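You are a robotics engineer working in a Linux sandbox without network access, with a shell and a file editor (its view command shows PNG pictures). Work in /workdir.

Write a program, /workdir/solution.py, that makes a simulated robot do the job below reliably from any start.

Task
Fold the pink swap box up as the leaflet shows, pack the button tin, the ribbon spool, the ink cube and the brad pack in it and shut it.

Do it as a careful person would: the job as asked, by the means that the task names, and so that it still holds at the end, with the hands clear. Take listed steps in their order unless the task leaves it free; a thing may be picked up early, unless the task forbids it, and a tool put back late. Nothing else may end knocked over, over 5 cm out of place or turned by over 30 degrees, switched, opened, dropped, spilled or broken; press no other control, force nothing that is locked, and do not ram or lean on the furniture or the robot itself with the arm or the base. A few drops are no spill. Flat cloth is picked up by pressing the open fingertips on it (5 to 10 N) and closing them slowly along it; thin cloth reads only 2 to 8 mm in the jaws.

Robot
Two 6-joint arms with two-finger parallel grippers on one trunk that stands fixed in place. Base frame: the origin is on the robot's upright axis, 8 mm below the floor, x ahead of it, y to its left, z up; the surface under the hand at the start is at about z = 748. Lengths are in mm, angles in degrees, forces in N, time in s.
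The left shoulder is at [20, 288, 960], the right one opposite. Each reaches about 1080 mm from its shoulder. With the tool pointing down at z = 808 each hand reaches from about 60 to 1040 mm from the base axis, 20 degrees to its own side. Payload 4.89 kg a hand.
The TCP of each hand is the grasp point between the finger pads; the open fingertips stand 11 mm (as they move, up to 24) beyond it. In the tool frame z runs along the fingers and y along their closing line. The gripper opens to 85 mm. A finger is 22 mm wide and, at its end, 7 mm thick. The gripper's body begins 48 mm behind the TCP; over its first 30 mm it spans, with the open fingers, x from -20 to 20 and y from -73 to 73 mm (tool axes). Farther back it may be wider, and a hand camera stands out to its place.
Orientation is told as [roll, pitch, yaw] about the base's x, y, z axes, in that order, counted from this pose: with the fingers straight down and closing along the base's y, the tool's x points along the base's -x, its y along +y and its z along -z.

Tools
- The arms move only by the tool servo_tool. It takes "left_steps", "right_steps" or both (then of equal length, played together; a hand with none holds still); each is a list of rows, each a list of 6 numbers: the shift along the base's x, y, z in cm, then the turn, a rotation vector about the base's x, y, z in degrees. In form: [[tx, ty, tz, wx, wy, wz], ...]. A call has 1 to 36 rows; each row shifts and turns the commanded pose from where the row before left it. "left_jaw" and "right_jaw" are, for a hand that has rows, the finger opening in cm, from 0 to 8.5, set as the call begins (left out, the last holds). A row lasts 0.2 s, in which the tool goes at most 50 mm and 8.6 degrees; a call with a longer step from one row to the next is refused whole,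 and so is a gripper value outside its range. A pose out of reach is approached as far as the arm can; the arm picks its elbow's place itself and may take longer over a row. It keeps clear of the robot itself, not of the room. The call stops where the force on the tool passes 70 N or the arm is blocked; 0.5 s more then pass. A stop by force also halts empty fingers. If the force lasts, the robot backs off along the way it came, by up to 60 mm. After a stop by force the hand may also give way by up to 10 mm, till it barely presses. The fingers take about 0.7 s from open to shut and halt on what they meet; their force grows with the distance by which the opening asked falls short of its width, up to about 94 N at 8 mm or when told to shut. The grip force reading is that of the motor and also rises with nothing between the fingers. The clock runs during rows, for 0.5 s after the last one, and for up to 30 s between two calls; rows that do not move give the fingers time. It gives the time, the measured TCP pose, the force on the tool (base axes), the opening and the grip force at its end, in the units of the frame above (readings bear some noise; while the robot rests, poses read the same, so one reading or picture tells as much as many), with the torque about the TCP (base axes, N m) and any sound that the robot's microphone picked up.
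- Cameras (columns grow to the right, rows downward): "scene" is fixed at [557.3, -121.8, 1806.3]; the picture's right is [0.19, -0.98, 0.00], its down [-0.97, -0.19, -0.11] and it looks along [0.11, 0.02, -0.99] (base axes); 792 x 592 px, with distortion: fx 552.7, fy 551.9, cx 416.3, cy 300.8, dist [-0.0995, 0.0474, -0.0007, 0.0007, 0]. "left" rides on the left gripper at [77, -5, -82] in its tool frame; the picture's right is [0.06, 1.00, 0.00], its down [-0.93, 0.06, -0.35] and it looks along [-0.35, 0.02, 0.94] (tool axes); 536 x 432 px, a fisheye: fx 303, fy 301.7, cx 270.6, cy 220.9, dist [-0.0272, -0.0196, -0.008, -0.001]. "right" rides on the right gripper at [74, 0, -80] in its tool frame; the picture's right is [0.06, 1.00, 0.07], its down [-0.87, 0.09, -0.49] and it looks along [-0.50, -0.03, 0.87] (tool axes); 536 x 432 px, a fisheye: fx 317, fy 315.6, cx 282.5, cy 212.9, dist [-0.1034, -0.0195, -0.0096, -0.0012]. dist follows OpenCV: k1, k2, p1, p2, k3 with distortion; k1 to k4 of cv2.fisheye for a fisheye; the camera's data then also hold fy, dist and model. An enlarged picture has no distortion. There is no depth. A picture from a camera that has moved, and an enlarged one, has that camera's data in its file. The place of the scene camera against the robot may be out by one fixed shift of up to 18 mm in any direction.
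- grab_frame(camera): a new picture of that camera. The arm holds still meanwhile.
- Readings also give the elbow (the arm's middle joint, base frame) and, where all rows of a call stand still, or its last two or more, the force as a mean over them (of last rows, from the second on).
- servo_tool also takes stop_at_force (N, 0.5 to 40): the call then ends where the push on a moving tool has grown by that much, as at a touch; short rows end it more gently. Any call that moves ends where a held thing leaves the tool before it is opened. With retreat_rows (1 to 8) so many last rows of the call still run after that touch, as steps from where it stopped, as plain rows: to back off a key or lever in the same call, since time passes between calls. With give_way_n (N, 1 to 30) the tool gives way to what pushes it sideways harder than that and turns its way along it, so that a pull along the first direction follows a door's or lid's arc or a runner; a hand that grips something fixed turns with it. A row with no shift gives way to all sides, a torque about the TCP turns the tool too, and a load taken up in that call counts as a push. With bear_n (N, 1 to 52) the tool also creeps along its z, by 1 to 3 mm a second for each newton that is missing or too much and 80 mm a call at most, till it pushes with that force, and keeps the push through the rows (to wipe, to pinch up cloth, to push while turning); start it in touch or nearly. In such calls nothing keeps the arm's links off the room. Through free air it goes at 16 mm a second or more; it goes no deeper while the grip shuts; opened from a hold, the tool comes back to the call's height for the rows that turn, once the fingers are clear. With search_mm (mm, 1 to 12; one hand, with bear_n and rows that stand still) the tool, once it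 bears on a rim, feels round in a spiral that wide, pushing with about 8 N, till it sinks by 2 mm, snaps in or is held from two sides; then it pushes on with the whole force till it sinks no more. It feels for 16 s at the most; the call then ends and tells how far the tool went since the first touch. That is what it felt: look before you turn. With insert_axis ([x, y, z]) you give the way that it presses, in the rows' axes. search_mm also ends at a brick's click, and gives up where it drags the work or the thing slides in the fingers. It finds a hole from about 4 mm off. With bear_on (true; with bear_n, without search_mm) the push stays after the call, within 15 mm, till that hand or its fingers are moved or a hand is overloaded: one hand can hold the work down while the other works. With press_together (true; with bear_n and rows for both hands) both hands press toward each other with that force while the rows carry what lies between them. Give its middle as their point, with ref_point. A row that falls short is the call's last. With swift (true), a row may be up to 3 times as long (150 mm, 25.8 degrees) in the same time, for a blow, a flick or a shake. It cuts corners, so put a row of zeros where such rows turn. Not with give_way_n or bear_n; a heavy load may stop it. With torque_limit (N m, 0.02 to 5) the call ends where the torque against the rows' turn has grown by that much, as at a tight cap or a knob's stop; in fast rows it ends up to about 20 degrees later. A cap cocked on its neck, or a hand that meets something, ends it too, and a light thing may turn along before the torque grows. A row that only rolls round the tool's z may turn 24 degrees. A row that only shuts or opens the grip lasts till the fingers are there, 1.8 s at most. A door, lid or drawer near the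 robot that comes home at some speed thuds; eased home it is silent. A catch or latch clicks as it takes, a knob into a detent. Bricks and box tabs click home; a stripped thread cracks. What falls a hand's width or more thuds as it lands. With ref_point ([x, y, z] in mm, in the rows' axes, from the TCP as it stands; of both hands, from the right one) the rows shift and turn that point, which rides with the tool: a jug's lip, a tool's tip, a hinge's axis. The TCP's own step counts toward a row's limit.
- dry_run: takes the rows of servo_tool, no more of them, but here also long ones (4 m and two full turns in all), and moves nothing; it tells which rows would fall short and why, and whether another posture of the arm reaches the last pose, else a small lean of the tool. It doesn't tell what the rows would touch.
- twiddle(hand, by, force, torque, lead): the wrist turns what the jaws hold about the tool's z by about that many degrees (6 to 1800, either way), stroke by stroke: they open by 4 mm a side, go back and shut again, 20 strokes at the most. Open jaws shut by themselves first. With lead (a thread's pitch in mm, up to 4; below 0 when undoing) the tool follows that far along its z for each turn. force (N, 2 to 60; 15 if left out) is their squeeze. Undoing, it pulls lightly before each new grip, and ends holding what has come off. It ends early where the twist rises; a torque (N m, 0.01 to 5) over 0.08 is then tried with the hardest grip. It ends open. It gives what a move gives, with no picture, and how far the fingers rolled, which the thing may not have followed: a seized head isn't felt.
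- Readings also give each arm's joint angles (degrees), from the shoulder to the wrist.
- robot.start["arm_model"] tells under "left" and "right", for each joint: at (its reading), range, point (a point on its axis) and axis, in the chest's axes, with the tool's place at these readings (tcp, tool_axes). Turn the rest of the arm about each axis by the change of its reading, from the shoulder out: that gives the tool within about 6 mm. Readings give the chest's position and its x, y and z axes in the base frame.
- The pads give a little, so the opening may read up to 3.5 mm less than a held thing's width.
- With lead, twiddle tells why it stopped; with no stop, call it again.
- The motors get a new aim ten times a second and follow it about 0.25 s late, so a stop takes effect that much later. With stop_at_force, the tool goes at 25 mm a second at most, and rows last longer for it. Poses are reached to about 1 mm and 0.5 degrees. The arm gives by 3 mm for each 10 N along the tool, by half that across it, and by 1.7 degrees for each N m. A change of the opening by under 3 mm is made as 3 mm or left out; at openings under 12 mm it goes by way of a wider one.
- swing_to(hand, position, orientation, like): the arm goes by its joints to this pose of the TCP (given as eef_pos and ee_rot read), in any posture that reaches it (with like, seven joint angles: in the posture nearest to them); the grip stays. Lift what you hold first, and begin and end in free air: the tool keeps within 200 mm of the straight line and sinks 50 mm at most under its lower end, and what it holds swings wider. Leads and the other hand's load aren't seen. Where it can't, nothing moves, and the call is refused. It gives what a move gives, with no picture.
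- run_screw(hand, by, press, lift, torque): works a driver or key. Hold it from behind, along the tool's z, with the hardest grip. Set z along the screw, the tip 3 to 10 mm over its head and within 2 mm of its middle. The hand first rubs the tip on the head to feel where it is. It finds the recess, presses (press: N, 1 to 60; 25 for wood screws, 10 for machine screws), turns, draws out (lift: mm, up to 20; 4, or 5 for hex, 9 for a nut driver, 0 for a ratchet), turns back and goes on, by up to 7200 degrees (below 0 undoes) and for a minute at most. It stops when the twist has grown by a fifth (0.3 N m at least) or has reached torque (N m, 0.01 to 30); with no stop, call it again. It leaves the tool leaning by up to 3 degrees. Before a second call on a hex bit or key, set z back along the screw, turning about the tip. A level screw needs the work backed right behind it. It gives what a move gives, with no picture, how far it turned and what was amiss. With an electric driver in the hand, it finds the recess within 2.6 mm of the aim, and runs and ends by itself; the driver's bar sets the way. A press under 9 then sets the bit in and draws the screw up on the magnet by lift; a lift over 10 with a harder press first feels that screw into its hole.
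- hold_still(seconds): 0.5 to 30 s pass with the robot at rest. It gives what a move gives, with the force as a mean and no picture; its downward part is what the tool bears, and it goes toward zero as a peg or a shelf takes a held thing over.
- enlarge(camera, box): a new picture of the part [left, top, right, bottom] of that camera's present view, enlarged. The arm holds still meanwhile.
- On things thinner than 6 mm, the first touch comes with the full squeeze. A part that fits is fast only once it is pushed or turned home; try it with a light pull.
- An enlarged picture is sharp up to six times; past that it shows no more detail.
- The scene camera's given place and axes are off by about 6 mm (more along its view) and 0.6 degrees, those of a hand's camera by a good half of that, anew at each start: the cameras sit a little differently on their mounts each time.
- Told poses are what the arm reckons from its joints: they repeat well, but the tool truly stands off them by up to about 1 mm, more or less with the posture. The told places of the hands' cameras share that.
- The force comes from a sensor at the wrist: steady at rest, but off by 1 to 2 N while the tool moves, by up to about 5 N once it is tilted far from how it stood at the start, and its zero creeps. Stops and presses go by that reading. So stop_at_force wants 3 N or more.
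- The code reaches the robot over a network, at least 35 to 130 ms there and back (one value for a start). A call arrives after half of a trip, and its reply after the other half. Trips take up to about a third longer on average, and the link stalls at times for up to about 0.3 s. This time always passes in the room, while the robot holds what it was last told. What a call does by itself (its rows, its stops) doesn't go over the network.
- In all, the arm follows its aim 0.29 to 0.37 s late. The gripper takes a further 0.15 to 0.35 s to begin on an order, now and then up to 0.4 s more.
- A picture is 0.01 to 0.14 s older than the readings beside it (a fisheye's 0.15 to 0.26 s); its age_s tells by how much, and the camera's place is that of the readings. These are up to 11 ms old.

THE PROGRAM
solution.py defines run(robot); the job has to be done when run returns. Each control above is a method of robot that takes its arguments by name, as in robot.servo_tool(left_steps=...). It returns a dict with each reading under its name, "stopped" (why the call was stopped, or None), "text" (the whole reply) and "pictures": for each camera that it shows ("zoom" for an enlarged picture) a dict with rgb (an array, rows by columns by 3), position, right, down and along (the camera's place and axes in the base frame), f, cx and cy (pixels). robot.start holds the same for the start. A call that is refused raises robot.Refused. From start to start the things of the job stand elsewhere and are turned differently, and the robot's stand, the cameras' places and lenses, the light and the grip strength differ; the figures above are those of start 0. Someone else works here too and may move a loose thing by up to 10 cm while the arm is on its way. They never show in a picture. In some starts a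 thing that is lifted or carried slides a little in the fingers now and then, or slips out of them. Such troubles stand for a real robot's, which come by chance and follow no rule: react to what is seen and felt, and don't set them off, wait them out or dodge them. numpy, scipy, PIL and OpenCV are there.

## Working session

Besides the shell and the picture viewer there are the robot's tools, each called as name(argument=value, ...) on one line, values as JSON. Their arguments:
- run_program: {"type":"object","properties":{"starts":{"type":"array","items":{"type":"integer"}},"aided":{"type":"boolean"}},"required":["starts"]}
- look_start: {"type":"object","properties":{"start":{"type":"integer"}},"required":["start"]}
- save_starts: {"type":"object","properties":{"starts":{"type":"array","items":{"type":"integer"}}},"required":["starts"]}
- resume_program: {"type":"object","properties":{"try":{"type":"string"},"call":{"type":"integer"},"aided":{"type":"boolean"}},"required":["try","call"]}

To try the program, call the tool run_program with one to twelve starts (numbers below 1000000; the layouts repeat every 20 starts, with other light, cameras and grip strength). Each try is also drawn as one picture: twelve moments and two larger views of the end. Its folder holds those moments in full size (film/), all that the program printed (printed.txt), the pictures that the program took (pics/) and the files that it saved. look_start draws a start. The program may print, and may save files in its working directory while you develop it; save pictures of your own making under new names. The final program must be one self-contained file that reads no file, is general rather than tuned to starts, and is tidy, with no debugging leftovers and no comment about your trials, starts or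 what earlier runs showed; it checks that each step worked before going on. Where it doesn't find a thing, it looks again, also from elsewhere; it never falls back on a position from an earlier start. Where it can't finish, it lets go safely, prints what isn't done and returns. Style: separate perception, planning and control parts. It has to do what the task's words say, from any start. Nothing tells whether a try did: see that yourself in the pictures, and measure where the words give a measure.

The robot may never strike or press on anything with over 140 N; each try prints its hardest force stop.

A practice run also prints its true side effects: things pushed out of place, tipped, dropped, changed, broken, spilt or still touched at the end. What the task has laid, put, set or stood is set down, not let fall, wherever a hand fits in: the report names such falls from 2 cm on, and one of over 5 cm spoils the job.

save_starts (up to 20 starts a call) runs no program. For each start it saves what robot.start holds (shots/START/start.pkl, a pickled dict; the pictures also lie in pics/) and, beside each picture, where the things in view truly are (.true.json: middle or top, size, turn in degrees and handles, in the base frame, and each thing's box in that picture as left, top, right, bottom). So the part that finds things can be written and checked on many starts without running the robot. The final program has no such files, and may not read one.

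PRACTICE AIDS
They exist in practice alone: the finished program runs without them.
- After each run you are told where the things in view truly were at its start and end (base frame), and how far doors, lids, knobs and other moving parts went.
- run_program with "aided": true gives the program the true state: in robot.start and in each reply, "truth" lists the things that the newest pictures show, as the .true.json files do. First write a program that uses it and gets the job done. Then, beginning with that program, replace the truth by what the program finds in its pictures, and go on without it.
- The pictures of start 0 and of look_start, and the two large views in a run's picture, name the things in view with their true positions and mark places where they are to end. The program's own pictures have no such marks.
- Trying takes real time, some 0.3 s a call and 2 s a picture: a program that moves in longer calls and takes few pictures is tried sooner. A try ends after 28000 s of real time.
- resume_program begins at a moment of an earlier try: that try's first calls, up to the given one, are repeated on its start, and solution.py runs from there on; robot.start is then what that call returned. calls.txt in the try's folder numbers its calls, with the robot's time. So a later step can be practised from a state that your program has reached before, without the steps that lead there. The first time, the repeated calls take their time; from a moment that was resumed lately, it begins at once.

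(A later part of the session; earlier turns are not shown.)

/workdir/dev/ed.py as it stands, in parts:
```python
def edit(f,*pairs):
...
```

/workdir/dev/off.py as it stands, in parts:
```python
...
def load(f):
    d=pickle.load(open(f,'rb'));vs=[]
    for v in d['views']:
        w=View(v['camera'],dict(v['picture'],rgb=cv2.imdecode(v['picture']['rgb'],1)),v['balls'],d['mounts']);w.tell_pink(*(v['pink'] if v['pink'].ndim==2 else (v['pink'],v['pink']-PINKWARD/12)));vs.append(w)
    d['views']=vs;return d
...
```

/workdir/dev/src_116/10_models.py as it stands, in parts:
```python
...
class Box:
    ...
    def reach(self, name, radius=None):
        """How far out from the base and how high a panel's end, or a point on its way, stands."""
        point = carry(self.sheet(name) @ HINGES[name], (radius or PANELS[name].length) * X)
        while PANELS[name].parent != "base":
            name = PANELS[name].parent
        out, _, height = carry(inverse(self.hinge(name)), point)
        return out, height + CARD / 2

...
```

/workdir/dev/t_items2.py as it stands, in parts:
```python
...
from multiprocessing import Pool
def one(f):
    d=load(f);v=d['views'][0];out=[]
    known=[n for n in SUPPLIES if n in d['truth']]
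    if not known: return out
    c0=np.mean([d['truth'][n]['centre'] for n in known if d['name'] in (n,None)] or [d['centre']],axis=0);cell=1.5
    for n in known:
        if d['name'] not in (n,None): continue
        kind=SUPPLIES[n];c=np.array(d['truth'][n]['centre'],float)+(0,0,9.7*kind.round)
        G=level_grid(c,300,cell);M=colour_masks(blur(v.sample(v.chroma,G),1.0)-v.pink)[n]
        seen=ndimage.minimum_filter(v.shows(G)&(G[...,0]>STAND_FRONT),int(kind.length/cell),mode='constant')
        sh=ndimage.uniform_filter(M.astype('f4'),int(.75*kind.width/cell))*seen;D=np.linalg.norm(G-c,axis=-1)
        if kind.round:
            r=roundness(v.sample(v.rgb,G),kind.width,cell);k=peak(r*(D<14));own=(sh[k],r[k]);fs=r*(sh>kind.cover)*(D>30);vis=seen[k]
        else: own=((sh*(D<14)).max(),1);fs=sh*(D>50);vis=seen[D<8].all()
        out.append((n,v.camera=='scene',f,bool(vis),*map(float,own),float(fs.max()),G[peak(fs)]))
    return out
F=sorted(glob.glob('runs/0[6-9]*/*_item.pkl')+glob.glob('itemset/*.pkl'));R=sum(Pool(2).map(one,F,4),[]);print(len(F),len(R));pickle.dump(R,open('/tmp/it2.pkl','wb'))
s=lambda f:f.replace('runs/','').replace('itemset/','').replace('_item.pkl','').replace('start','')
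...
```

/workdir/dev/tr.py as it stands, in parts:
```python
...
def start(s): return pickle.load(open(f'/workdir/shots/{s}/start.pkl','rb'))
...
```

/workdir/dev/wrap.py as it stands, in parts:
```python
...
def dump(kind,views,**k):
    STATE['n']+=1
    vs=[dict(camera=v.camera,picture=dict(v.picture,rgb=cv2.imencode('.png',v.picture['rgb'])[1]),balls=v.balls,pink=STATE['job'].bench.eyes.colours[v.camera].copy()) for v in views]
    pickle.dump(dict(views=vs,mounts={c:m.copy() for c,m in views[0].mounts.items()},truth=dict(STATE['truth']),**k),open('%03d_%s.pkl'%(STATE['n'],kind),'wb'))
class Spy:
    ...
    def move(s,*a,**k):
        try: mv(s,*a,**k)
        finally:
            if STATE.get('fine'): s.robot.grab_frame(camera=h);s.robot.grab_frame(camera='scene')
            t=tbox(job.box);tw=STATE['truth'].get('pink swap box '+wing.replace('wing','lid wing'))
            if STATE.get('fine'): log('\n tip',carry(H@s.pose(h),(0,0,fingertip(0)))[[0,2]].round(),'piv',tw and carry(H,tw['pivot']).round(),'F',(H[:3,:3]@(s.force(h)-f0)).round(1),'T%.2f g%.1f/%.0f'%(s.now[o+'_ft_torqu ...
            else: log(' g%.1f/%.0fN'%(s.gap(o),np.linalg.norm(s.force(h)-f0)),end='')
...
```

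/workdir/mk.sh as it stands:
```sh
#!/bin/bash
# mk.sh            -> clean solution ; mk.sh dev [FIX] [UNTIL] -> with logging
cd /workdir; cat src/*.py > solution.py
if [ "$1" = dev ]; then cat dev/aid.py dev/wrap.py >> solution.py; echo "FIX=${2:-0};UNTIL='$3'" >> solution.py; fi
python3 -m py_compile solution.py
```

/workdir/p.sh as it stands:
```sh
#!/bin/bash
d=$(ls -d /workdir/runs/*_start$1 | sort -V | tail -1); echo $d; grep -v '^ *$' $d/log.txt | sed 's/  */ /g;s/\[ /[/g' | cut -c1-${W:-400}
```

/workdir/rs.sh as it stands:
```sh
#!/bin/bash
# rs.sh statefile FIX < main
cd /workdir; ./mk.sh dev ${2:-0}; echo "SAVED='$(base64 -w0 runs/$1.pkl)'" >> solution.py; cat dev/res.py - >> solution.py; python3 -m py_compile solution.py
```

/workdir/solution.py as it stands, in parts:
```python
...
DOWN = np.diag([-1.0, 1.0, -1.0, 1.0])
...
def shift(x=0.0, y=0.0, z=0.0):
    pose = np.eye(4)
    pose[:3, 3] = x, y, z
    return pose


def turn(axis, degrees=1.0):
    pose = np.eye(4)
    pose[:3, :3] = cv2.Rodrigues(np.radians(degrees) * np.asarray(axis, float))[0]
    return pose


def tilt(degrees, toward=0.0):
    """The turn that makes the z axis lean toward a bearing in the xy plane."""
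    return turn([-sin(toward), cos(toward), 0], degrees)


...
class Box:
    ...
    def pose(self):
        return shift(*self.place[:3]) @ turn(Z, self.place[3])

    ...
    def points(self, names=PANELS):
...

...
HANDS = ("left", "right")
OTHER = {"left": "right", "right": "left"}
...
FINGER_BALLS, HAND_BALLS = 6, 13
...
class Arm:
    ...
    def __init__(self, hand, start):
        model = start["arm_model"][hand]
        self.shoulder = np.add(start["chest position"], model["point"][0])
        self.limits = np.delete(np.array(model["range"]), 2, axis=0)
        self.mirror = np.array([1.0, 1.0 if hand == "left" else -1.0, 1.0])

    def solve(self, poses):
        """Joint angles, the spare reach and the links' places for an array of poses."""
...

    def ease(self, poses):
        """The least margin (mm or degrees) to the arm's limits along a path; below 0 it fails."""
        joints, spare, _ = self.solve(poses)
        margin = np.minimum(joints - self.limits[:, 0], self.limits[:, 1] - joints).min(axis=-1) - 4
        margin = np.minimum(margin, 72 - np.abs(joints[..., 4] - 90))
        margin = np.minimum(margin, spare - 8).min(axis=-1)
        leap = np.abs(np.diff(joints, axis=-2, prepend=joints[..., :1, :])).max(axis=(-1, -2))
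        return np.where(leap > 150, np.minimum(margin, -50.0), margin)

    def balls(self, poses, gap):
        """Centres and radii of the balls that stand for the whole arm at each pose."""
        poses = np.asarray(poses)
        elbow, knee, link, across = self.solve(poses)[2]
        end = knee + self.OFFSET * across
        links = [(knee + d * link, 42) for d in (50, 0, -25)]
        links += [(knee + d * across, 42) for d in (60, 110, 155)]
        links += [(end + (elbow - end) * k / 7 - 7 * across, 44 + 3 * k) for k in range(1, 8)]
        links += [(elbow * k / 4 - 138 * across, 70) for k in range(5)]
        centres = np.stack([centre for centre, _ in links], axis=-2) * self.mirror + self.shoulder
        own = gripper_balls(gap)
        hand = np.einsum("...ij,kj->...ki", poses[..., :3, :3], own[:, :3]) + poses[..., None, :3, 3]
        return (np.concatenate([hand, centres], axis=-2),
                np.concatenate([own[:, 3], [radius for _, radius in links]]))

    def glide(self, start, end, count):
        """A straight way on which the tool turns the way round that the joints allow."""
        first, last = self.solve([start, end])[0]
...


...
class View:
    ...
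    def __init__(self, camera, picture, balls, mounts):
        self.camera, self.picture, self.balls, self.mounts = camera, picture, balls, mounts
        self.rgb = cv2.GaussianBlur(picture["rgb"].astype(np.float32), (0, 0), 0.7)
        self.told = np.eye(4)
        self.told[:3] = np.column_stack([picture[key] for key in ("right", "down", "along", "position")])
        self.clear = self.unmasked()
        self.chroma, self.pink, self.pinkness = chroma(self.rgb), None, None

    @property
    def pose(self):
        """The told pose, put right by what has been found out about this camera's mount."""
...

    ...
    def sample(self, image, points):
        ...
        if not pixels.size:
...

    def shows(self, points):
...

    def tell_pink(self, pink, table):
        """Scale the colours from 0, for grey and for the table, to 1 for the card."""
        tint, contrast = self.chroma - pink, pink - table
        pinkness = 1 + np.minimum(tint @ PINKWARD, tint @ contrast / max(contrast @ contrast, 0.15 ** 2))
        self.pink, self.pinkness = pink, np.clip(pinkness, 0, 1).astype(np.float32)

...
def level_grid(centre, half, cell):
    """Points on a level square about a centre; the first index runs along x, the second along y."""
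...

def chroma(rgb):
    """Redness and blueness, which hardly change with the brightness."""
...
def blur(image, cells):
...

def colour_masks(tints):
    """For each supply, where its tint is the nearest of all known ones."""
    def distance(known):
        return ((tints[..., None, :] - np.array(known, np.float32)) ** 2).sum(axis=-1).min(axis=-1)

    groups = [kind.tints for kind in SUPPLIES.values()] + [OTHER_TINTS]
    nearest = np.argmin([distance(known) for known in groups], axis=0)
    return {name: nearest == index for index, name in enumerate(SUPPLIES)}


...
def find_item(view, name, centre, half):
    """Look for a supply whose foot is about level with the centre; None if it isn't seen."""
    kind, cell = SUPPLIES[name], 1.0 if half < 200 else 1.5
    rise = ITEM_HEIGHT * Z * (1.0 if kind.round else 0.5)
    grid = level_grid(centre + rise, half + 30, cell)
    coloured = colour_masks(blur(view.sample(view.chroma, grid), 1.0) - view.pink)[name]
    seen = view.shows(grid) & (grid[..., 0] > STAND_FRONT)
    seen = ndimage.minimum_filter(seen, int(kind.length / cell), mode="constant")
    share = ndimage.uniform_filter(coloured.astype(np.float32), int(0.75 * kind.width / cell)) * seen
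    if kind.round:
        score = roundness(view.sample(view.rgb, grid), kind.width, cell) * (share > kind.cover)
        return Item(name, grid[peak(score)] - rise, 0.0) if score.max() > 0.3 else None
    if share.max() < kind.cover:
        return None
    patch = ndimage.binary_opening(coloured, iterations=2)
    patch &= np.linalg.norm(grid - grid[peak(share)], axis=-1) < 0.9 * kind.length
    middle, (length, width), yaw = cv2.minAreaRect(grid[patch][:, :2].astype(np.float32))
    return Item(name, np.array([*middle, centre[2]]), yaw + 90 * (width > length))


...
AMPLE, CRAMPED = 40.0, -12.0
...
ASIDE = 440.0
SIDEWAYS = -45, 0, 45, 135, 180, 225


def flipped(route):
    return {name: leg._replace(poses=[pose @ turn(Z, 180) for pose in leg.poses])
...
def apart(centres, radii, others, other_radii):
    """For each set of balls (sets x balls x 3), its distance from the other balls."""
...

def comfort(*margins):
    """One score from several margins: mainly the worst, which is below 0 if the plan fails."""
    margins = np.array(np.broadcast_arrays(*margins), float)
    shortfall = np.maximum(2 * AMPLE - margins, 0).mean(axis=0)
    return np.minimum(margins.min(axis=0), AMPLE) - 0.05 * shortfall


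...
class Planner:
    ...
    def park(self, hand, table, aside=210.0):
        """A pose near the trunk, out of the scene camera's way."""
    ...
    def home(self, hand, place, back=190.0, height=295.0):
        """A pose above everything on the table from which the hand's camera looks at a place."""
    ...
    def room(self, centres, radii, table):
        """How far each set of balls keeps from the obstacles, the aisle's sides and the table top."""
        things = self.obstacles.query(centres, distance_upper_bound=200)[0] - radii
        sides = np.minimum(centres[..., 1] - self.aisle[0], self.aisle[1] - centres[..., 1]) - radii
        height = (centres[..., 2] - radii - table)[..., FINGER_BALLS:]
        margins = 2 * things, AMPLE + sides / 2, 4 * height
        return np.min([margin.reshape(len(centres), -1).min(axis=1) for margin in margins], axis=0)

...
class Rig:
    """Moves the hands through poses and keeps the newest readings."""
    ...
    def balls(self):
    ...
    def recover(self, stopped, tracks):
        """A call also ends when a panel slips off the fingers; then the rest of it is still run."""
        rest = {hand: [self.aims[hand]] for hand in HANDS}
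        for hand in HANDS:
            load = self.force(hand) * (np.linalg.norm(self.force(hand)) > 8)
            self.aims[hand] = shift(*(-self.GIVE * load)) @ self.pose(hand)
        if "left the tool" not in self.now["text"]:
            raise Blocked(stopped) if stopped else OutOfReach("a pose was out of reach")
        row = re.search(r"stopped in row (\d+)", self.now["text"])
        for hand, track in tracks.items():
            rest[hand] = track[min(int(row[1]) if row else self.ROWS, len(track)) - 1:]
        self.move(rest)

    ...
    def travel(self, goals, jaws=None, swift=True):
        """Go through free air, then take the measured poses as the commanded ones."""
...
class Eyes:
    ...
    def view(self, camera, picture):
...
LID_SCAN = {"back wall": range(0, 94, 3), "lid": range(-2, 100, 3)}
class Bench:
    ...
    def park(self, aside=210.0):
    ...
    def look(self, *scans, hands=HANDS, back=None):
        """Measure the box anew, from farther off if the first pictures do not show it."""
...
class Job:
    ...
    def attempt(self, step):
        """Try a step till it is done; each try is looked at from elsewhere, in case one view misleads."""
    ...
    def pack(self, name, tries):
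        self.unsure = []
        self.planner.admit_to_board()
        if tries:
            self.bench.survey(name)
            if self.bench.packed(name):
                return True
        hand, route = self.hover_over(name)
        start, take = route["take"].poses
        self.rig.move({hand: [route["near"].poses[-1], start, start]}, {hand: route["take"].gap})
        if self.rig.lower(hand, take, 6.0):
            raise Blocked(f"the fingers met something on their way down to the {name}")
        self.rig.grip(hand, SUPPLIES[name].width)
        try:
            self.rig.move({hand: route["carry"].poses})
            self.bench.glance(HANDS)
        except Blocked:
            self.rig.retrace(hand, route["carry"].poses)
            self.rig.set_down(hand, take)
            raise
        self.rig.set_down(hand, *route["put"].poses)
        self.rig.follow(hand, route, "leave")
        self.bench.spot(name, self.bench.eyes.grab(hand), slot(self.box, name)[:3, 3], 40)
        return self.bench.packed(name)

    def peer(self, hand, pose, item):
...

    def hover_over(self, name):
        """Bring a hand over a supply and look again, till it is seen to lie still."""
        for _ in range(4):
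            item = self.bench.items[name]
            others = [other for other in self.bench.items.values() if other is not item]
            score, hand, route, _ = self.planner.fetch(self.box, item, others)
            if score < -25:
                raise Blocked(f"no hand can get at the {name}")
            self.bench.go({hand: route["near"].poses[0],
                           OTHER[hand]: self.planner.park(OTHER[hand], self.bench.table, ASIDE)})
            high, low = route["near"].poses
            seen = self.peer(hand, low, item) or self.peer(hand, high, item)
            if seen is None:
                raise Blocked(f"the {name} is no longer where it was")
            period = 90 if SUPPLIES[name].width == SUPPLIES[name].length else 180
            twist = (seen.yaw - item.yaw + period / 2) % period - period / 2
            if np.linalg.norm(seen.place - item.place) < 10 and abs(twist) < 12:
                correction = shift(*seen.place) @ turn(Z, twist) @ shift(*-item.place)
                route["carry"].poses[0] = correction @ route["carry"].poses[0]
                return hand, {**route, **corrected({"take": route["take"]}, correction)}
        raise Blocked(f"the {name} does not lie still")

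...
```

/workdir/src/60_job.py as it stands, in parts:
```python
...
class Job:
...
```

View /workdir/dev/m.png

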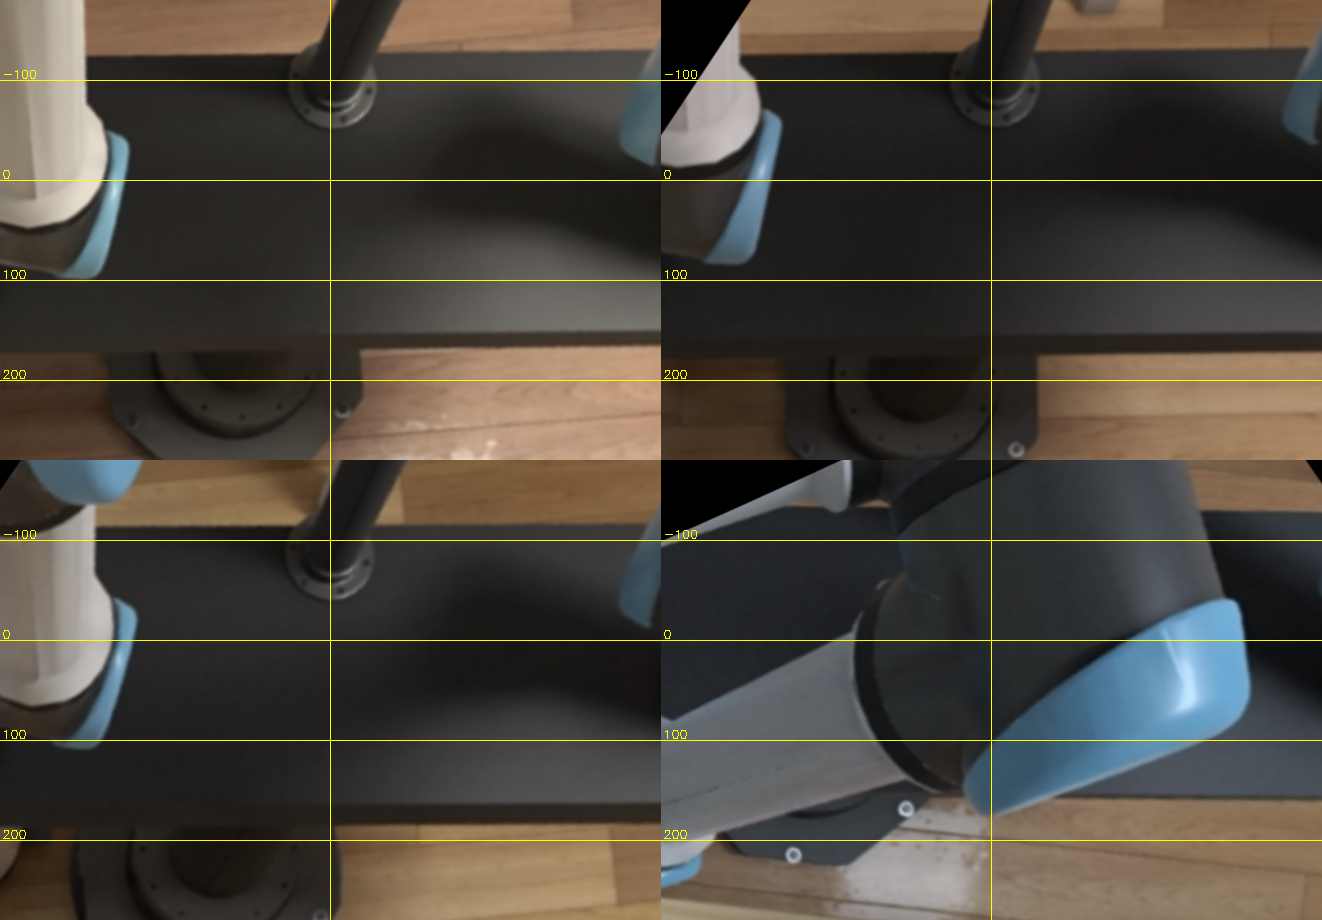

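```bash
cd /workdir && cat dev/ed.py && python3 - <<'E'
exec(open('dev/ed.py').read())
edit('10',
('''        self.mirror = np.array([1.0, 1.0 if hand == "left" else -1.0, 1.0])
''','''        self.mirror = np.array([1.0, 1.0 if hand == "left" else -1.0, 1.0])
        self.snags = []
'''),
('''    def ease(self, poses):
''','''    def shun(self, pose):
        """Remember a posture in which the arm fell short, so that plans near it count as tight."""
        self.snags.append(self.solve(pose)[0])

    def ease(self, poses):
'''),
('''        margin = np.minimum(margin, spare - 8).min(axis=-1)
''','''        for snag in self.snags:
            margin = np.minimum(margin, np.maximum(np.abs(joints - snag)[..., :5].max(axis=-1) - 12, 1))
        margin = np.minimum(margin, spare - 8).min(axis=-1)
'''),
('''for k in range(5)]
''','''for k in range(5)] + [(0 * elbow, 70)]
'''))
edit('50',
('''            self.aims[hand] = shift(*(-self.GIVE * load)) @ self.pose(hand)
''','''            self.aims[hand] = shift(*(-self.GIVE * load)) @ self.pose(hand)
            if f"{hand} hand out of reach" in self.now["text"]:
                self.arms[hand].shun(self.aims[hand])
'''))
edit('40',
('''SIDEWAYS = -45, 0, 45, 135, 180, 225
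''','''SIDEWAYS = -45, 0, 45, 135, 180, 225
MAST, MAST_RADIUS = (-90.0, 0.0), 35.0
DECK_EDGE = 165.0, 802.0
'''),
('''def comfort(*margins):
''','''def off_body(points):
    """How far points keep from the deck that carries the arms and from the mast between them."""
    deck = np.linalg.norm(np.maximum(points[..., ::2] - DECK_EDGE, 0), axis=-1)
    return np.minimum(deck, np.linalg.norm(points[..., :2] - MAST, axis=-1) - MAST_RADIUS)


def comfort(*margins):
'''),
('''keeps from the obstacles, the aisle's sides and the table top."""''','''keeps from the obstacles, the aisle's sides, the table and the body."""'''),
('''        margins = 2 * things, AMPLE + sides / 2, 4 * height
''','''        margins = 2 * things, AMPLE + sides / 2, 4 * height, 2 * (off_body(centres) - radii)
'''))
edit('20',
('''        self.chroma, self.pink, self.pinkness = chroma(self.rgb), None, None
''','''        self.chroma = chroma(self.rgb)
        self.pink = self.wood = self.pinkness = None
'''),
('''    def tell_pink(self, pink, table):''','''    def tell_pink(self, pink, wood):'''),
('''self.chroma - pink, pink - table''','''self.chroma - pink, pink - wood'''),
('''        self.pink, self.pinkness = pink, np.clip''','''        self.pink, self.wood, self.pinkness = pink, wood, np.clip'''))
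edit('22',
('''def colour_masks(tints):
''','''def colour_drift(view, centre):
    """How far a picture's cast is off the learnt one, as told by the table; its gloss adds blueness too."""
    around, drift = level_grid(centre, 220, 6.0).reshape(-1, 3), np.zeros(2)
    offsets = view.sample(view.chroma, around)[view.shows(around)] - view.wood
    for spread in np.linspace(0.14, 0.05, 8):
        weights = np.exp(-0.5 * ((offsets - drift) ** 2).sum(axis=1) / spread ** 2)
        drift = weights @ offsets / (weights.sum() + 20)
    return drift * (0.85, 0.5)


def colour_masks(tints):
'''),
('''    coloured = colour_masks(blur(view.sample(view.chroma, grid), 1.0) - view.pink)[name]
''','''    tints = blur(view.sample(view.chroma, grid), 1.0) - view.pink - colour_drift(view, centre)
    coloured = colour_masks(tints)[name]
'''))
edit('60',
('''        hand, route = self.hover_over(name)
''','''        hand, route = self.hover_over(name, trust_survey=tries > 1)
'''),
('''    def hover_over(self, name):
        """Bring a hand over a supply and look again, till it is seen to lie still."""
''','''    def hover_over(self, name, trust_survey):
        """Bring a hand over a supply and look again, till it is seen to lie still.

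        Where the hand's camera cannot make it out, the place that was just surveyed may have to do.
        """
'''),
('''            seen = self.peer(hand, low, item) or self.peer(hand, high, item)
            if seen is None:
''','''            seen = self.peer(hand, low, item) or self.peer(hand, high, item) or trust_survey and item
            if not seen:
'''))
E
./mk.sh && awk 'length>110' solution.py
sed -i 's/-v.pink)\[n\]/-v.pink-DR*colour_drift(v,d["centre"] if d["name"] else c))[n]/; s/^def one(f):/DR=float(sys.argv[1])\ndef one(f):/; s/runs\/0\[6-9\]\*\/\*_item.pkl/runs\/*\/*_item.pkl/; s/^    d=load(f);v=d\[.views.\]\[0\];out=\[\]/    if pickle.load(open(f,"rb"))["views"][0]["pink"].ndim<2: return []\n&/' dev/t_items2.py; (time python3 dev/t_items2.py 1) 2>&1 | cut -c1-260
```

```text
def edit(f,*pairs):
    import glob
    f,=glob.glob('/workdir/src/'+f+'*') if '/' not in f else [f]
    s=open(f).read()
    for p in pairs:
        if len(p)==2:
            assert s.count(p[0])==1,(s.count(p[0]),p[0]);s=s.replace(*p)
        else:
            assert s.count(p[0])==1,(s.count(p[0]),p[0]);i=s.index(p[0]);j=s.index(p[1],i) if p[1] else len(s);s=s[:i]+p[2]+s[j:]
    open(f,'w').write(s)
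1789 2526
button tin 546 
 share [('079_88/025', 0.91), ('071_50/025', 0.92), ('079_87/023', 0.93), ('096_108/025', 0.93), ('078_48/007', 0.93), ('079_84/023', 0.93)] 
 round [('36_right', 0.42), ('258_left', 0.46), ('104_102/006', 0.48), ('109_102/006', 0.5), ('4_left', 0.5), ('088_102/006', 0.5)] 
 false [('071_51/031', 0.5), ('104_300/022', 0.48), ('096_108/024', 0.46), ('100_300/023', 0.46), ('109_48/024', 0.45), ('074_60/022', 0.45)]
ribbon spool 510 
 share [('258_left', 0.0), ('20_scene', 0.19), ('203_left', 0.22), ('38_left', 0.34), ('238_left', 0.36), ('258_right', 0.36)] 
 round [('258_left', 0.35), ('20_scene', 0.41), ('38_left', 0.53), ('203_left', 0.55), ('212_left', 0.6), ('243_left', 0.62)] 
 false [('38_left', 0.41), ('244_scene', 0.38), ('20_scene', 0.38), ('30_left', 0.35), ('238_left', 0.34), ('218_left', 0.33)]
ink cube 521 
 share [('096_108/030', 0.67), ('096_108/031', 0.77), ('096_108/032', 0.78), ('088_105/027', 0.91), ('079_85/028', 0.98), ('074_65/037', 0.98)] 
 round [] 
 false [('27_left', 0.19), ('218_left', 0.14), ('207_left', 0.1), ('217_left', 0.09), ('258_left', 0.06), ('2018_left', 0.05)]
brad pack 491 
 share [('232_scene', 0.8), ('109_87/029', 0.82), ('079_88/031', 0.82), ('079_87/028', 0.82), ('1013_right', 0.83), ('071_50/030', 0.83)] 
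 round [] 
 false [('258_left', 0.8), ('217_left', 0.62), ('17_left', 0.49), ('58_left', 0.43), ('20_scene', 0.36), ('258_right', 0.25)]

real	6m8.951s
user	12m1.915s
sys	0m6.618s
```

```bash
cd /workdir && cp /tmp/it2.pkl /tmp/it2_new.pkl; (time python3 dev/t_items2.py 0) 2>&1 | cut -c1-260
```

```text
1789 2526
button tin 546 
 share [('118_442/022', 0.0), ('118_442/023', 0.0), ('118_442/026', 0.0), ('118_442/027', 0.0), ('118_442/030', 0.0), ('118_442/031', 0.0)] 
 round [('36_right', 0.42), ('258_left', 0.46), ('104_102/006', 0.48), ('109_102/006', 0.5), ('4_left', 0.5), ('088_102/006', 0.5)] 
 false [('071_51/031', 0.5), ('096_108/024', 0.49), ('096_106/024', 0.46), ('109_48/024', 0.45), ('078_48/006', 0.43), ('100_300/023', 0.43)]
ribbon spool 510 
 share [('258_left', 0.0), ('20_scene', 0.23), ('203_left', 0.24), ('38_left', 0.34), ('258_right', 0.35), ('238_left', 0.36)] 
 round [('258_left', 0.35), ('20_scene', 0.41), ('38_left', 0.53), ('203_left', 0.55), ('212_left', 0.6), ('243_left', 0.62)] 
 false [('38_left', 0.41), ('244_scene', 0.38), ('20_scene', 0.38), ('30_left', 0.35), ('238_left', 0.34), ('218_left', 0.33)]
ink cube 521 
 share [('096_108/030', 0.66), ('096_108/032', 0.73), ('096_108/031', 0.76), ('088_105/027', 0.91), ('088_82/026', 0.93), ('079_82/026', 0.94)] 
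 round [] 
 false [('27_left', 0.18), ('218_left', 0.13), ('207_left', 0.09), ('217_left', 0.08), ('258_left', 0.06), ('2018_left', 0.05)]
brad pack 491 
 share [('232_scene', 0.8), ('071_43/040', 0.81), ('079_83/034', 0.82), ('071_51/038', 0.82), ('1013_right', 0.83), ('096_109/035', 0.83)] 
 round [] 
 false [('258_left', 0.79), ('217_left', 0.61), ('17_left', 0.5), ('58_left', 0.43), ('20_scene', 0.35), ('258_right', 0.26)]

real	6m11.605s
user	12m8.526s
sys	0m5.362s
```

```bash
cd /workdir && ./mk.sh && cat > dev/x_reach.py <<'E'
def run(robot):
    import pickle
    rig=Rig(robot);pl=Planner(rig.arms);rng=np.random.default_rng(int(robot.start['left_eef_pos'][0]*10));out=[];table=740
    for hand in HANDS:
        rig.travel({hand:pl.home(hand,np.array([600,0,table,0.])),OTHER[hand]:pl.park(OTHER[hand],table,ASIDE)},{hand:0.0})
        arm=rig.arms[hand];ob=rig.arms[OTHER[hand]].balls([rig.aims[OTHER[hand]]],85.0);n=0
        while n<900:
            p=shift(200+750*rng.random()**1.6,rng.uniform(-450,450),rng.uniform(760,1000))@turn(Z,rng.uniform(-180,180))@tilt(rng.uniform(0,82))@turn(Z,rng.uniform(-180,180))@DOWN
            c,r=arm.balls([p],0.0);e=arm.ease([p]);body=(off_body(c)-r).min()
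            if e<0 or body<-25 or (c[...,2]-r-table)[...,FINGER_BALLS:].min()<0 or apart(*ob,c,r)[0]<0: continue
            way=[rig.aims[hand]]+arm.glide(rig.aims[hand],p,14);n+=1;cw,_=arm.balls(way,0.0)
            rows=[[*(m/10).tolist(),*s.tolist()] for m,s in map(difference,way,way[1:])]
            t=robot.dry_run(**{hand+'_steps':rows})['text']
            out.append((hand,p,float(e),float(body),float(arm.ease(way)),float((off_body(cw)-r).min()),float(apart(*ob,cw,r)[0]),arm.solve(p)[0],t))
    pickle.dump(out,open('reach.pkl','wb'));print(len(out),sum('every row' not in o[-1] for o in out))
E
cat dev/x_reach.py >> solution.py; python3 -m py_compile solution.py
```

```text
(no output)
```

run_program(starts=[9], aided=true)

```text
start 9: the program ran to its end; ended at 101 s after 1802 calls; force stops 0; side effects: none; picture: runs/120_start9/film.png
truly, at the start (base frame, mm): pink swap box middle [544.0, 93.0, 747.0], turned -70.0 degrees; button tin middle [441.0, -205.0, 761.0], turned 14.0 degrees; pink swap box inside top [545.0, 94.0, 748.0], turned -70.0 degrees; ribbon spool middle [474.0, -332.0, 761.0], turned 78.0 degrees; ink cube middle [434.0, -261.0, 761.0], turned -11.0 degrees; brad pack middle [524.0, -224.0, 760.0], turned -120.0 degrees; supplies board middle [471.0, -258.0, 748.0], turned -120.0 degrees; pink swap box back wall middle [644.0, 129.0, 747.0], turned to -0.0 degrees (shut 90.0, open 0.0); pink swap box left side middle [505.0, 203.0, 747.0], turned to 0.0 degrees (shut 90.0, open 0.0); pink swap box front wall middle [443.0, 57.0, 747.0], turned to -0.0 degrees (shut 90.0, open 0.0); pink swap box right side middle [583.0, -17.0, 747.0], turned to 0.0 degrees (shut 90.0, open 0.0); pink swap box left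 back ear middle [605.0, 238.0, 747.0], turned to 0.0 degrees (shut 90.0, open 0.0); pink swap box wall top middle [417.0, 47.0, 747.0], turned to -0.0 degrees (shut 90.0, open 0.0); pink swap box left front ear middle [403.0, 166.0, 747.0], turned to -0.0 degrees (shut 90.0, open 0.0); pink swap box right back ear middle [683.0, 19.0, 747.0], turned to 0.0 degrees (shut 90.0, open 0.0); pink swap box inner wall middle [390.0, 38.0, 747.0], turned to -0.0 degrees (shut 90.0, open 0.0)
truly, at the end (base frame, mm): pink swap box middle [544.0, 93.0, 747.0], turned -70.0 degrees; button tin middle [441.0, -205.0, 761.0], turned 14.0 degrees; pink swap box inside top [545.0, 94.0, 748.0], turned -70.0 degrees; ribbon spool middle [474.0, -332.0, 761.0], turned 78.0 degrees; ink cube middle [434.0, -261.0, 761.0], turned -11.0 degrees; brad pack middle [524.0, -224.0, 760.0], turned -120.0 degrees; supplies board middle [471.0, -258.0, 748.0], turned -120.0 degrees; pink swap box right front ear middle [482.0, -53.0, 747.0], turned to -0.0 degrees (shut 90.0, open 0.0); pink swap box right side middle [583.0, -17.0, 747.0], turned to 0.0 degrees (shut 90.0, open 0.0); pink swap box wall top middle [417.0, 47.0, 747.0], turned to -0.0 degrees (shut 90.0, open 0.0); pink swap box inner wall middle [390.0, 38.0, 747.0], turned to -0.0 degrees (shut 90.0, open 0.0); pink swap box front wall middle [443.0, 57.0, 747.0], turned to -0.0 degrees (shut 90.0, open 0.0); pink swap box right back ear middle [683.0, 19.0, 747.0], turned to 0.0 degrees (shut 90.0, open 0.0); pink swap box left side middle [505.0, 203.0, 747.0], turned to 0.0 degrees (shut 90.0, open 0.0); pink swap box left front ear middle [403.0, 166.0, 747.0], turned to -0.0 degrees (shut 90.0, open 0.0); pink swap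 box left back ear middle [605.0, 238.0, 747.0], turned to 0.0 degrees (shut 90.0, open 0.0)
truly, parts that move: pink swap box back wall turns from 90 (shut) to 0 (open) degrees: -0 at the start, -0 to -0 on the way, -0 at the end; pink swap box left side turns from 90 (shut) to 0 (open) degrees: 0 at the start, 0 to 0 on the way, 0 at the end; pink swap box front wall turns from 90 (shut) to 0 (open) degrees: -0 at the start, -0 to -0 on the way, -0 at the end; pink swap box right side turns from 90 (shut) to 0 (open) degrees: 0 at the start, 0 to 0 on the way, 0 at the end; pink swap box left back ear turns from 90 (shut) to 0 (open) degrees: 0 at the start, 0 to 0 on the way, 0 at the end; pink swap box wall top turns from 90 (shut) to 0 (open) degrees: -0 at the start, -0 to -0 on the way, -0 at the end; pink swap box left front ear turns from 90 (shut) to 0 (open) degrees: -0 at the start, -0 to -0 on the way, -0 at the end; pink swap box right back ear turns from 90 (shut) to 0 (open) degrees: 0 at the start, 0 to 0 on the way, 0 at the end
1800 35
```

```bash
cd /workdir && ./mk.sh && python3 - <<'E'
import pickle,numpy as np,re
np.set_printoptions(precision=0,suppress=True,linewidth=200)
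R=pickle.load(open('runs/120_start9/reach.pkl','rb'))
for h,p,e,body,ew,bw,ap,j,t in sorted(R,key=lambda o:min(o[2],o[3])):
    if 'every row' in t: continue
    print(h[0],p[:3,3],'e%.0f b%.0f | way e%.0f b%.0f a%.0f'%(e,body,ew,bw,ap),j,re.sub(r'; (no clear|another).*','',t.split('short: ')[1])[:130])
print('ok but body<10:',sorted(round(o[3]) for o in R if 'every row' in o[-1] and o[3]<10))
E
```

```text
l [201.  87. 767.] e33 b-23 | way e33 b-23 ainf [ 70.  30. 124. 119. 129. -15.] row 13, 14 (row 13: the arm would meet the robot's body; short by 7.0 mm and 2.0 degrees
r [ 206. -220.  763.] e13 b-22 | way e13 b-22 ainf [ 57.  20. 147. 142. 127. -65.] row 14 (row 14: the arm would meet the robot's body; short by 15.0 mm and 4.0 degrees
r [206.  22. 766.] e49 b-22 | way e40 b-22 a27 [ 67.  33. 109. 116. 113.  20.] row 14 (row 14: the arm would meet the robot's body; short by 19.0 mm and 3.0 degrees
l [ 216. -159.  762.] e20 b-20 | way e20 b-20 ainf [ 56.  44. 130. 215.  74. 151.] row 14 (row 14: the arm would meet the robot's body; short by 25.0 mm and 7.0 degrees
r [ 201. -407.  804.] e1 b-19 | way e1 b-19 ainf [ 42.  29. 159. 130. 154.  46.] row 14 (row 14: the arm would meet the robot's body; short by 29.0 mm and 6.0 degrees
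l [336.  99. 785.] e4 b-19 | way e4 b-19 ainf [ 36.  59. 152. 265.  99.  95.] row 14 (row 14: the arm would meet the robot's body; short by 12.0 mm and 5.0 degrees
l [318. 432. 957.] e3 b-15 | way e3 b-15 ainf [-54. -53. 148.  97.  73. -70.] row 14 (row 14: the arm would meet the robot's body; short by 12.0 mm and 1.0 degrees
l [201.  35. 797.] e12 b-15 | way e9 b-15 ainf [  72.   46.  148.  235.  128. -103.] row 14 (row 14: the arm would meet the robot's body; short by 15.0 mm and 4.0 degrees
r [272.  24. 786.] e20 b-12 | way e18 b-12 ainf [ 59.  37. 140. 213. 112.   7.] row 14 (row 14: the arm would meet the robot's body; short by 3.0 mm and 0.0 degrees
r [212. 140. 792.] e30 b-11 | way e30 b-11 a25 [ 78.  38. 112. 158. 132. 115.] row 14 (row 14: the arm would meet the robot's body; short by 7.0 mm and 2.0 degrees
r [204. 146. 859.] e20 b-11 | way e16 b-11 ainf [ 62.  47. 134. 249.  88. 111.] row 14 (row 14: the arm would meet the robot's body; short by 8.0 mm and 2.0 degrees
l [232.  89. 762.] e32 b-8 | way e31 b-8 ainf [ 58.  24. 128. 132. 115. -27.] row 14 (row 14: the arm would meet the robot's body; short by 4.0 mm and 1.0 degrees
r [221. 173. 829.] e25 b-6 | way e25 b-6 a57 [  79.   49.  116.  216.  137. -117.] row 14 (row 14: the arm would meet the robot's body; short by 14.0 mm and 3.0 degrees
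l [221. 186. 862.] e0 b61 | way e0 b61 ainf [ -13.  -37.  160.  104.   57. -150.] row 14 (row 14: the arm would meet the robot's body; short by 8.0 mm and 3.0 degrees
r [226. -57. 862.] e0 b69 | way e0 b69 ainf [ 38.   5. 160. 198.  78. -39.] row 14 (row 14: the arm would meet the robot's body; short by 12.0 mm and 2.0 degrees
l [ 222. -359.  980.] e1 b88 | way e1 b88 a10 [  61.   48.   46.   83.   65. -170.] row 14 (row 14: the arm would meet the other arm; short by 44.0 mm and 14.0 degrees
l [225. 277. 852.] e1 b59 | way e1 b59 ainf [   4.  -39.  159.  121.   91. -164.] row 14 (row 14: the arm would meet the robot's body; short by 8.0 mm and 3.0 degrees
r [ 210. -216.  920.] e1 b88 | way e1 b88 ainf [ 34. -46. 159. 136. 101.  50.] row 14 (row 14: the arm would meet the robot's body; short by 9.0 mm and 2.0 degrees
r [ 228. -212.  862.] e3 b67 | way e3 b67 ainf [-11. -36. 157. 107.  65. -30.] row 14 (row 14: the arm would meet the robot's body; short by 21.0 mm and 3.0 degrees
r [ 201. -374.  944.] e4 b88 | way e4 b88 ainf [-40. -29. 140.  70.  92. 167.] row 13, 14 (row 13: the arm would meet the robot's body; short by 7.0 mm and 4.0 degrees
l [ 204. -398.  965.] e5 b88 | way e5 b88 a21 [  62.   44.   61.  110.   58. -166.] row 13, 14 (row 13: the arm would meet the other arm; short by 28.0 mm and 9.0 degrees
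l [220. 400. 816.] e6 b24 | way e6 b24 ainf [-72.  -1. 154.  98.  84. 136.] row 14 (row 14: the arm would meet the robot's body; short by 11.0 mm and 6.0 degrees
r [ 274. -407.  897.] e8 b77 | way e8 b68 ainf [ -76.  -40.  152.   76.   71. -127.] row 13, 14 (row 13: the arm would meet the robot's body; short by 22.0 mm and 4.0 degrees
l [235. 412. 899.] e9 b78 | way e9 b53 ainf [-82. -43. 151.  70.  80. 155.] row 13, 14 (row 13: the arm would meet the robot's body; short by 26.0 mm and 19.0 degrees
l [208.  -2. 957.] e11 b61 | way e11 b61 a-19 [ 81.  28. 100.  61. 151. 114.] row 13, 14 (row 13: the arm would meet the other arm; short by 25.0 mm and 10.0 degrees
l [267. 311. 873.] e12 b86 | way e12 b86 ainf [-56.   8. 148.  80.  66.  37.] row 14 (row 14: the arm would meet the robot's body; short by 15.0 mm and 8.0 degrees
r [ 253. -306.  959.] e14 b88 | way e14 b88 ainf [ -60.  -14.  146.   56.   68. -103.] row 13, 14 (row 13: the arm would meet the robot's body; short by 4.0 mm and 2.0 degrees
r [297. 416. 792.] e28 b82 | way e28 b82 a-23 [ 63.  68.  34.  96.  82. 123.] row 13, 14 (row 13: the arm would meet the other arm; short by 27.0 mm and 4.0 degrees
r [297. 171. 914.] e30 b79 | way e30 b79 a1 [ 64.  60.  36.  42. 111.  82.] row 14 (row 14: the arm would meet the other arm; short by 8.0 mm and 2.0 degrees
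l [ 213. -389.  798.] e37 b32 | way e37 b32 a-2 [ 66.  63.  43.  93.  76. 116.] row 11, 12, 13, 14 (row 11: the arm would meet the other arm; short by 20.0 mm and 3.0 degrees
l [ 399. -309.  894.] e32 b62 | way e32 b62 a9 [ 67.  48.  77. 147. 130.  90.] row 14 (row 14: the arm would meet the other arm; short by 16.0 mm and 3.0 degrees
r [232. -21. 814.] e41 b33 | way e41 b33 a5 [  65.   36.   99.   86.  121. -100.] row 14 (row 14: the arm would meet the other arm; short by 6.0 mm and 3.0 degrees
r [204. 420. 890.] e49 b73 | way e42 b73 a-18 [ 65.  47.  70. 134.  67. -36.] row 12, 13, 14 (row 12: the arm would meet the other arm; short by 45.0 mm and 5.0 degrees
r [279. 327. 839.] e61 b66 | way e43 b66 a17 [ 66.  47.  69. 118.  97. -89.] row 14 (row 14: the arm would meet the other arm; short by 25.0 mm and 5.0 degrees
r [233. 211. 956.] e69 b88 | way e43 b88 a12 [ 64.  25.  87. 112.  93.  14.] row 14 (row 14: the arm would meet the other arm; short by 5.0 mm and 0.0 degrees
ok but body<10: [-11, -7, -5, -4, -4, -3, -2, 0, 0, 2, 2, 2, 4, 4, 5, 5, 6, 6, 7, 7, 9, 9, 10]
```

```bash
cd /workdir && ./rs.sh 118_start449/state_223 <<'E'
def main(job):
    job.bench.look(LID_SCAN)
    job.attempt(job.todo[0][1])
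E
tail -n 3 solution.py | cut -c1-100
```

```text
def main(job):
    job.bench.look(LID_SCAN)
    job.attempt(job.todo[0][1])
```

resume_program(try="117_start449", call=230, aided=true)

```text
start 449: the program ran to its end; ended at 549 s after 76 calls; force stops 0; side effects: none; picture: runs/121_start449/film.png
truly, at the start (base frame, mm): pink swap box middle [544.0, 93.0, 747.0], turned -70.0 degrees; button tin middle [441.0, -205.0, 761.0], turned 14.0 degrees; pink swap box inside top [545.0, 94.0, 748.0], turned -70.0 degrees; ribbon spool middle [474.0, -332.0, 761.0], turned 78.0 degrees; ink cube middle [434.0, -261.0, 761.0], turned -11.0 degrees; brad pack middle [524.0, -224.0, 760.0], turned -120.0 degrees; supplies board middle [471.0, -258.0, 748.0], turned -120.0 degrees; pink swap box right side middle [583.0, -17.0, 747.0], turned to 0.0 degrees (shut 90.0, open 0.0); pink swap box back wall middle [644.0, 129.0, 747.0], turned to -0.0 degrees (shut 90.0, open 0.0); pink swap box front wall middle [443.0, 57.0, 747.0], turned to -0.0 degrees (shut 90.0, open 0.0); pink swap box right back ear middle [683.0, 19.0, 747.0], turned to 0.0 degrees (shut 90.0, open 0.0); pink swap box right front ear middle [482.0, -53.0, 747.0], turned to -0.0 degrees (shut 90.0, open 0.0); pink swap box wall top middle [417.0, 47.0, 747.0], turned to -0.0 degrees (shut 90.0, open 0.0); pink swap box left side middle [505.0, 203.0, 747.0], turned to 0.0 degrees (shut 90.0, open 0.0); pink swap box inner wall middle [390.0, 38.0, 747.0], turned to -0.0 degrees (shut 90.0, open 0.0); pink swap box left back ear middle [605.0, 238.0, 747.0], turned to 0.0 degrees (shut 90.0, open 0.0)
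truly, at the end (base frame, mm): pink swap box middle [480.0, 34.0, 747.0], turned -71.0 degrees; button tin middle [441.0, -205.0, 761.0], turned 14.0 degrees; pink swap box inside top [481.0, 35.0, 748.0], turned -71.0 degrees; ribbon spool middle [474.0, -332.0, 761.0], turned 78.0 degrees; ink cube middle [434.0, -261.0, 761.0], turned -11.0 degrees; brad pack middle [524.0, -224.0, 760.0], turned -120.0 degrees; pink swap box right front ear middle [426.0, -50.0, 772.0], turned to 89.6 degrees (shut 90.0, open 0.0); pink swap box wall top middle [405.0, 8.0, 797.0], turned to 90.7 degrees (shut 90.0, open 0.0); pink swap box left side middle [450.0, 120.0, 772.0], turned to 90.9 degrees (shut 90.0, open 0.0); pink swap box left front ear middle [385.0, 67.0, 771.0], turned to 89.6 degrees (shut 90.0, open 0.0); pink swap box front wall middle [402.0, 7.0, 772.0], turned to 89.4 degrees (shut 90.0, open 0.0); pink swap box right side middle [510.0, -52.0, 772.0], turned to 90.1 degrees (shut 90.0, open 0.0); pink swap box inner wall middle [409.0, 10.0, 772.0], turned to 88.5 degrees (shut 90.0, open 0.0); pink swap box left back ear middle [534.0, 120.0, 771.0], turned to 87.9 degrees (shut 90.0, open 0.0); pink swap box left lid wing middle [621.0, 173.0, 828.0], turned to 95.8 degrees (shut 90.0, open 0.0); supplies board middle [471.0, -258.0, 748.0], turned -120.0 degrees
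truly, parts that move: pink swap box right side turns from 90 (shut) to 0 (open) degrees: 0 at the start, 0 to 158.4 on the way, 90.1 at the end; pink swap box back wall turns from 90 (shut) to 0 (open) degrees: -0 at the start, -0.2 to 86.3 on the way, 19.5 at the end; pink swap box front wall turns from 90 (shut) to 0 (open) degrees: -0 at the start, -0 to 90.5 on the way, 89.4 at the end; pink swap box right back ear turns from 90 (shut) to 0 (open) degrees: 0 at the start, -70.4 to 151.7 on the way, 88.2 at the end; pink swap box right front ear turns from 90 (shut) to 0 (open) degrees: -0 at the start, -70.5 to 146.2 on the way, 89.6 at the end; pink swap box wall top turns from 90 (shut) to 0 (open) degrees: -0 at the start, -0 to 98.7 on the way, 90.7 at the end; pink swap box left side turns from 90 (shut) to 0 (open) degrees: 0 at the start, 0 to 159.5 on the way, 90.9 at the end; pink swap box inner wall turns from 90 (shut) to 0 (open) degrees: -0 at the start, -0 to 118.6 on the way, 88.5 at the end
```

```bash
cd /workdir && W=420 ./p.sh 449; ./rs.sh 118_start442/state_278 <<'E'
def main(job):
    global colour_drift
    job.attempt(job.todo[0][1])
    peer=Job.peer;Job.peer=lambda s,h,p,i:s.rig.move({h:[p]*2})
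    job.attempt(job.todo[1][1])
    job.attempt(job.todo[3][1])
E
```

```text
/workdir/runs/121_start449
 L1 moved [-14. -3. -7.] 0.96 fw=90 wt=90 iw=90 bw=17 l=25 ls=90 rs=90 lfe=90 rfe=90 lbe=90 rbe=88
# shape_lid t=404 c4 spin l lw 23 -135 [30. 0.] spin l rw 33 0 [30. 0.] spin l f 36 0 [30. 0.] gl 0.5 0.89 stage 39 press r 28N l: [-1 2 1] tow 1.9mm -7N grip 31N dwell 4N 29N l=6 bw=86
 L2 0.95 bw=55 l=35 rw=2
 spin l lw 23 -135 [30. 0.] l: [0 0 1] r:near [0 0 -1] t0 bw=56 l=34 f=0 lbe=88 rbe=88 g3.2/3N g3.2/7N g3.6/9N g3.6/7N g3.6/7N g3.6/7N g2.8/4N dwell 3N 4N lw=164 dwell 0N 1N lw=96 r:leave [0 1 0] t0 bw=55 l=35 f=0 lbe=88 rbe=88 SPRING 4.2
 L3 moved [4. 1. -0.] 0.93 f=-1 lw=98
 spin l rw 26 15 l: [0 0 0] r:near [-1 0 -2] t0 bw=56 l=34 f=0 lbe=88 rbe=88 g3.2/2N g3.2/7N g3.6/7N g3.6/7N g3.6/6N g3.2/5N g2.8/4N dwell 3N 4N rw=165 l=34 lw=96 bw=56 dwell 1N 3N l=34 rw=97 lw=96 bw=56 r:leave [-2 0 -2] t0 bw=56 l=34 f=0 lbe=88 rbe=88 SPRING 3.6
 L4 0.90 rw=103(+7)
 spin l f 32 120 l: [0 0 1] 
 L5 0.93 f=0 lw=95 rw=97
 press r 36N dwell 3N 35N f=115 l=22 lw=96 rw=97 l: [0 0 1] 
 L6 0.94 bw=22 l=16 f=64
```

resume_program(try="118_start442", call=278, aided=true)

```text
start 442: the program ran to its end; ended at 711 s after 142 calls; force stops 0; side effects: none; picture: runs/122_start442/film.png
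truly, at the start (base frame, mm): pink swap box middle [619.0, 73.0, 750.0], turned -22.0 degrees; button tin middle [644.0, -370.0, 765.0], turned 70.0 degrees; pink swap box inside top [620.0, 75.0, 752.0], turned -22.0 degrees; ribbon spool middle [596.0, -256.0, 764.0], turned -110.0 degrees; ink cube middle [679.0, -313.0, 765.0], turned 156.0 degrees; brad pack middle [579.0, -330.0, 764.0], turned -95.0 degrees; pink swap box front wall middle [579.0, -26.0, 750.0], turned to -0.0 degrees (shut 90.0, open 0.0); pink swap box left side middle [511.0, 117.0, 750.0], turned to 0.0 degrees (shut 90.0, open 0.0); pink swap box left front ear middle [470.0, 18.0, 750.0], turned to -0.0 degrees (shut 90.0, open 0.0); pink swap box wall top middle [568.0, -52.0, 750.0], turned to -0.0 degrees (shut 90.0, open 0.0); pink swap box inner wall middle [557.0, -78.0, 750.0], turned to -0.0 degrees (shut 90.0, open 0.0); pink swap box back wall middle [659.0, 172.0, 750.0], turned to -0.0 degrees (shut 90.0, open 0.0); pink swap box right side middle [727.0, 29.0, 750.0], turned to 0.0 degrees (shut 90.0, open 0.0); pink swap box right front ear middle [686.0, -71.0, 750.0], turned to -0.0 degrees (shut 90.0, open 0.0); pink swap box left back ear middle [551.0, 215.0, 750.0], turned to 0.0 degrees (shut 90.0, open 0.0); supplies board middle [641.0, -311.0, 752.0], turned 66.0 degrees
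truly, at the end (base frame, mm): pink swap box middle [632.0, 73.0, 750.0], turned -39.0 degrees; button tin middle [594.0, 70.0, 762.0], turned 95.0 degrees; pink swap box inside top [633.0, 75.0, 752.0], turned -39.0 degrees; ribbon spool middle [634.0, 121.0, 761.0], turned -118.0 degrees; ink cube middle [679.0, -313.0, 765.0], turned 156.0 degrees; brad pack middle [686.0, 80.0, 760.0], turned -129.0 degrees; pink swap box wall top middle [583.0, 12.0, 800.0], turned to 92.1 degrees (shut 90.0, open 0.0); pink swap box inner wall middle [585.0, 15.0, 775.0], turned to 87.1 degrees (shut 90.0, open 0.0); pink swap box front wall middle [580.0, 10.0, 775.0], turned to 89.4 degrees (shut 90.0, open 0.0); pink swap box right side middle [703.0, 16.0, 775.0], turned to 90.0 degrees (shut 90.0, open 0.0); pink swap box right back ear middle [732.0, 95.0, 775.0], turned to 87.3 degrees (shut 90.0, open 0.0); pink swap box left side middle [561.0, 131.0, 775.0], turned to 90.2 degrees (shut 90.0, open 0.0); pink swap box left back ear middle [633.0, 175.0, 775.0], turned to 88.5 degrees (shut 90.0, open 0.0); pink swap box back wall middle [699.0, 155.0, 759.0], turned to 21.1 degrees (shut 90.0, open 0.0); pink swap box right lid wing middle [815.0, 162.0, 829.0], turned to 94.6 degrees (shut 90.0, open 0.0); pink swap box left lid wing middle [683.0, 269.0, 829.0], turned to 97.6 degrees (shut 90.0, open 0.0)
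truly, parts that move: pink swap box front wall turns from 90 (shut) to 0 (open) degrees: -0 at the start, -0 to 90.5 on the way, 89.4 at the end; pink swap box left side turns from 90 (shut) to 0 (open) degrees: 0 at the start, 0 to 159.5 on the way, 90.2 at the end; pink swap box left front ear turns from 90 (shut) to 0 (open) degrees: -0 at the start, -74 to 148.5 on the way, 89.6 at the end; pink swap box wall top turns from 90 (shut) to 0 (open) degrees: -0 at the start, -0 to 98.1 on the way, 92.1 at the end; pink swap box inner wall turns from 90 (shut) to 0 (open) degrees: -0 at the start, -0 to 115.3 on the way, 87.1 at the end; pink swap box back wall turns from 90 (shut) to 0 (open) degrees: -0 at the start, -0.4 to 86.3 on the way, 21.1 at the end; pink swap box right side turns from 90 (shut) to 0 (open) degrees: 0 at the start, 0 to 158.5 on the way, 90 at the end; pink swap box right front ear turns from 90 (shut) to 0 (open) degrees: -0 at the start, -70.9 to 147.2 on the way, 89.6 at the end
```

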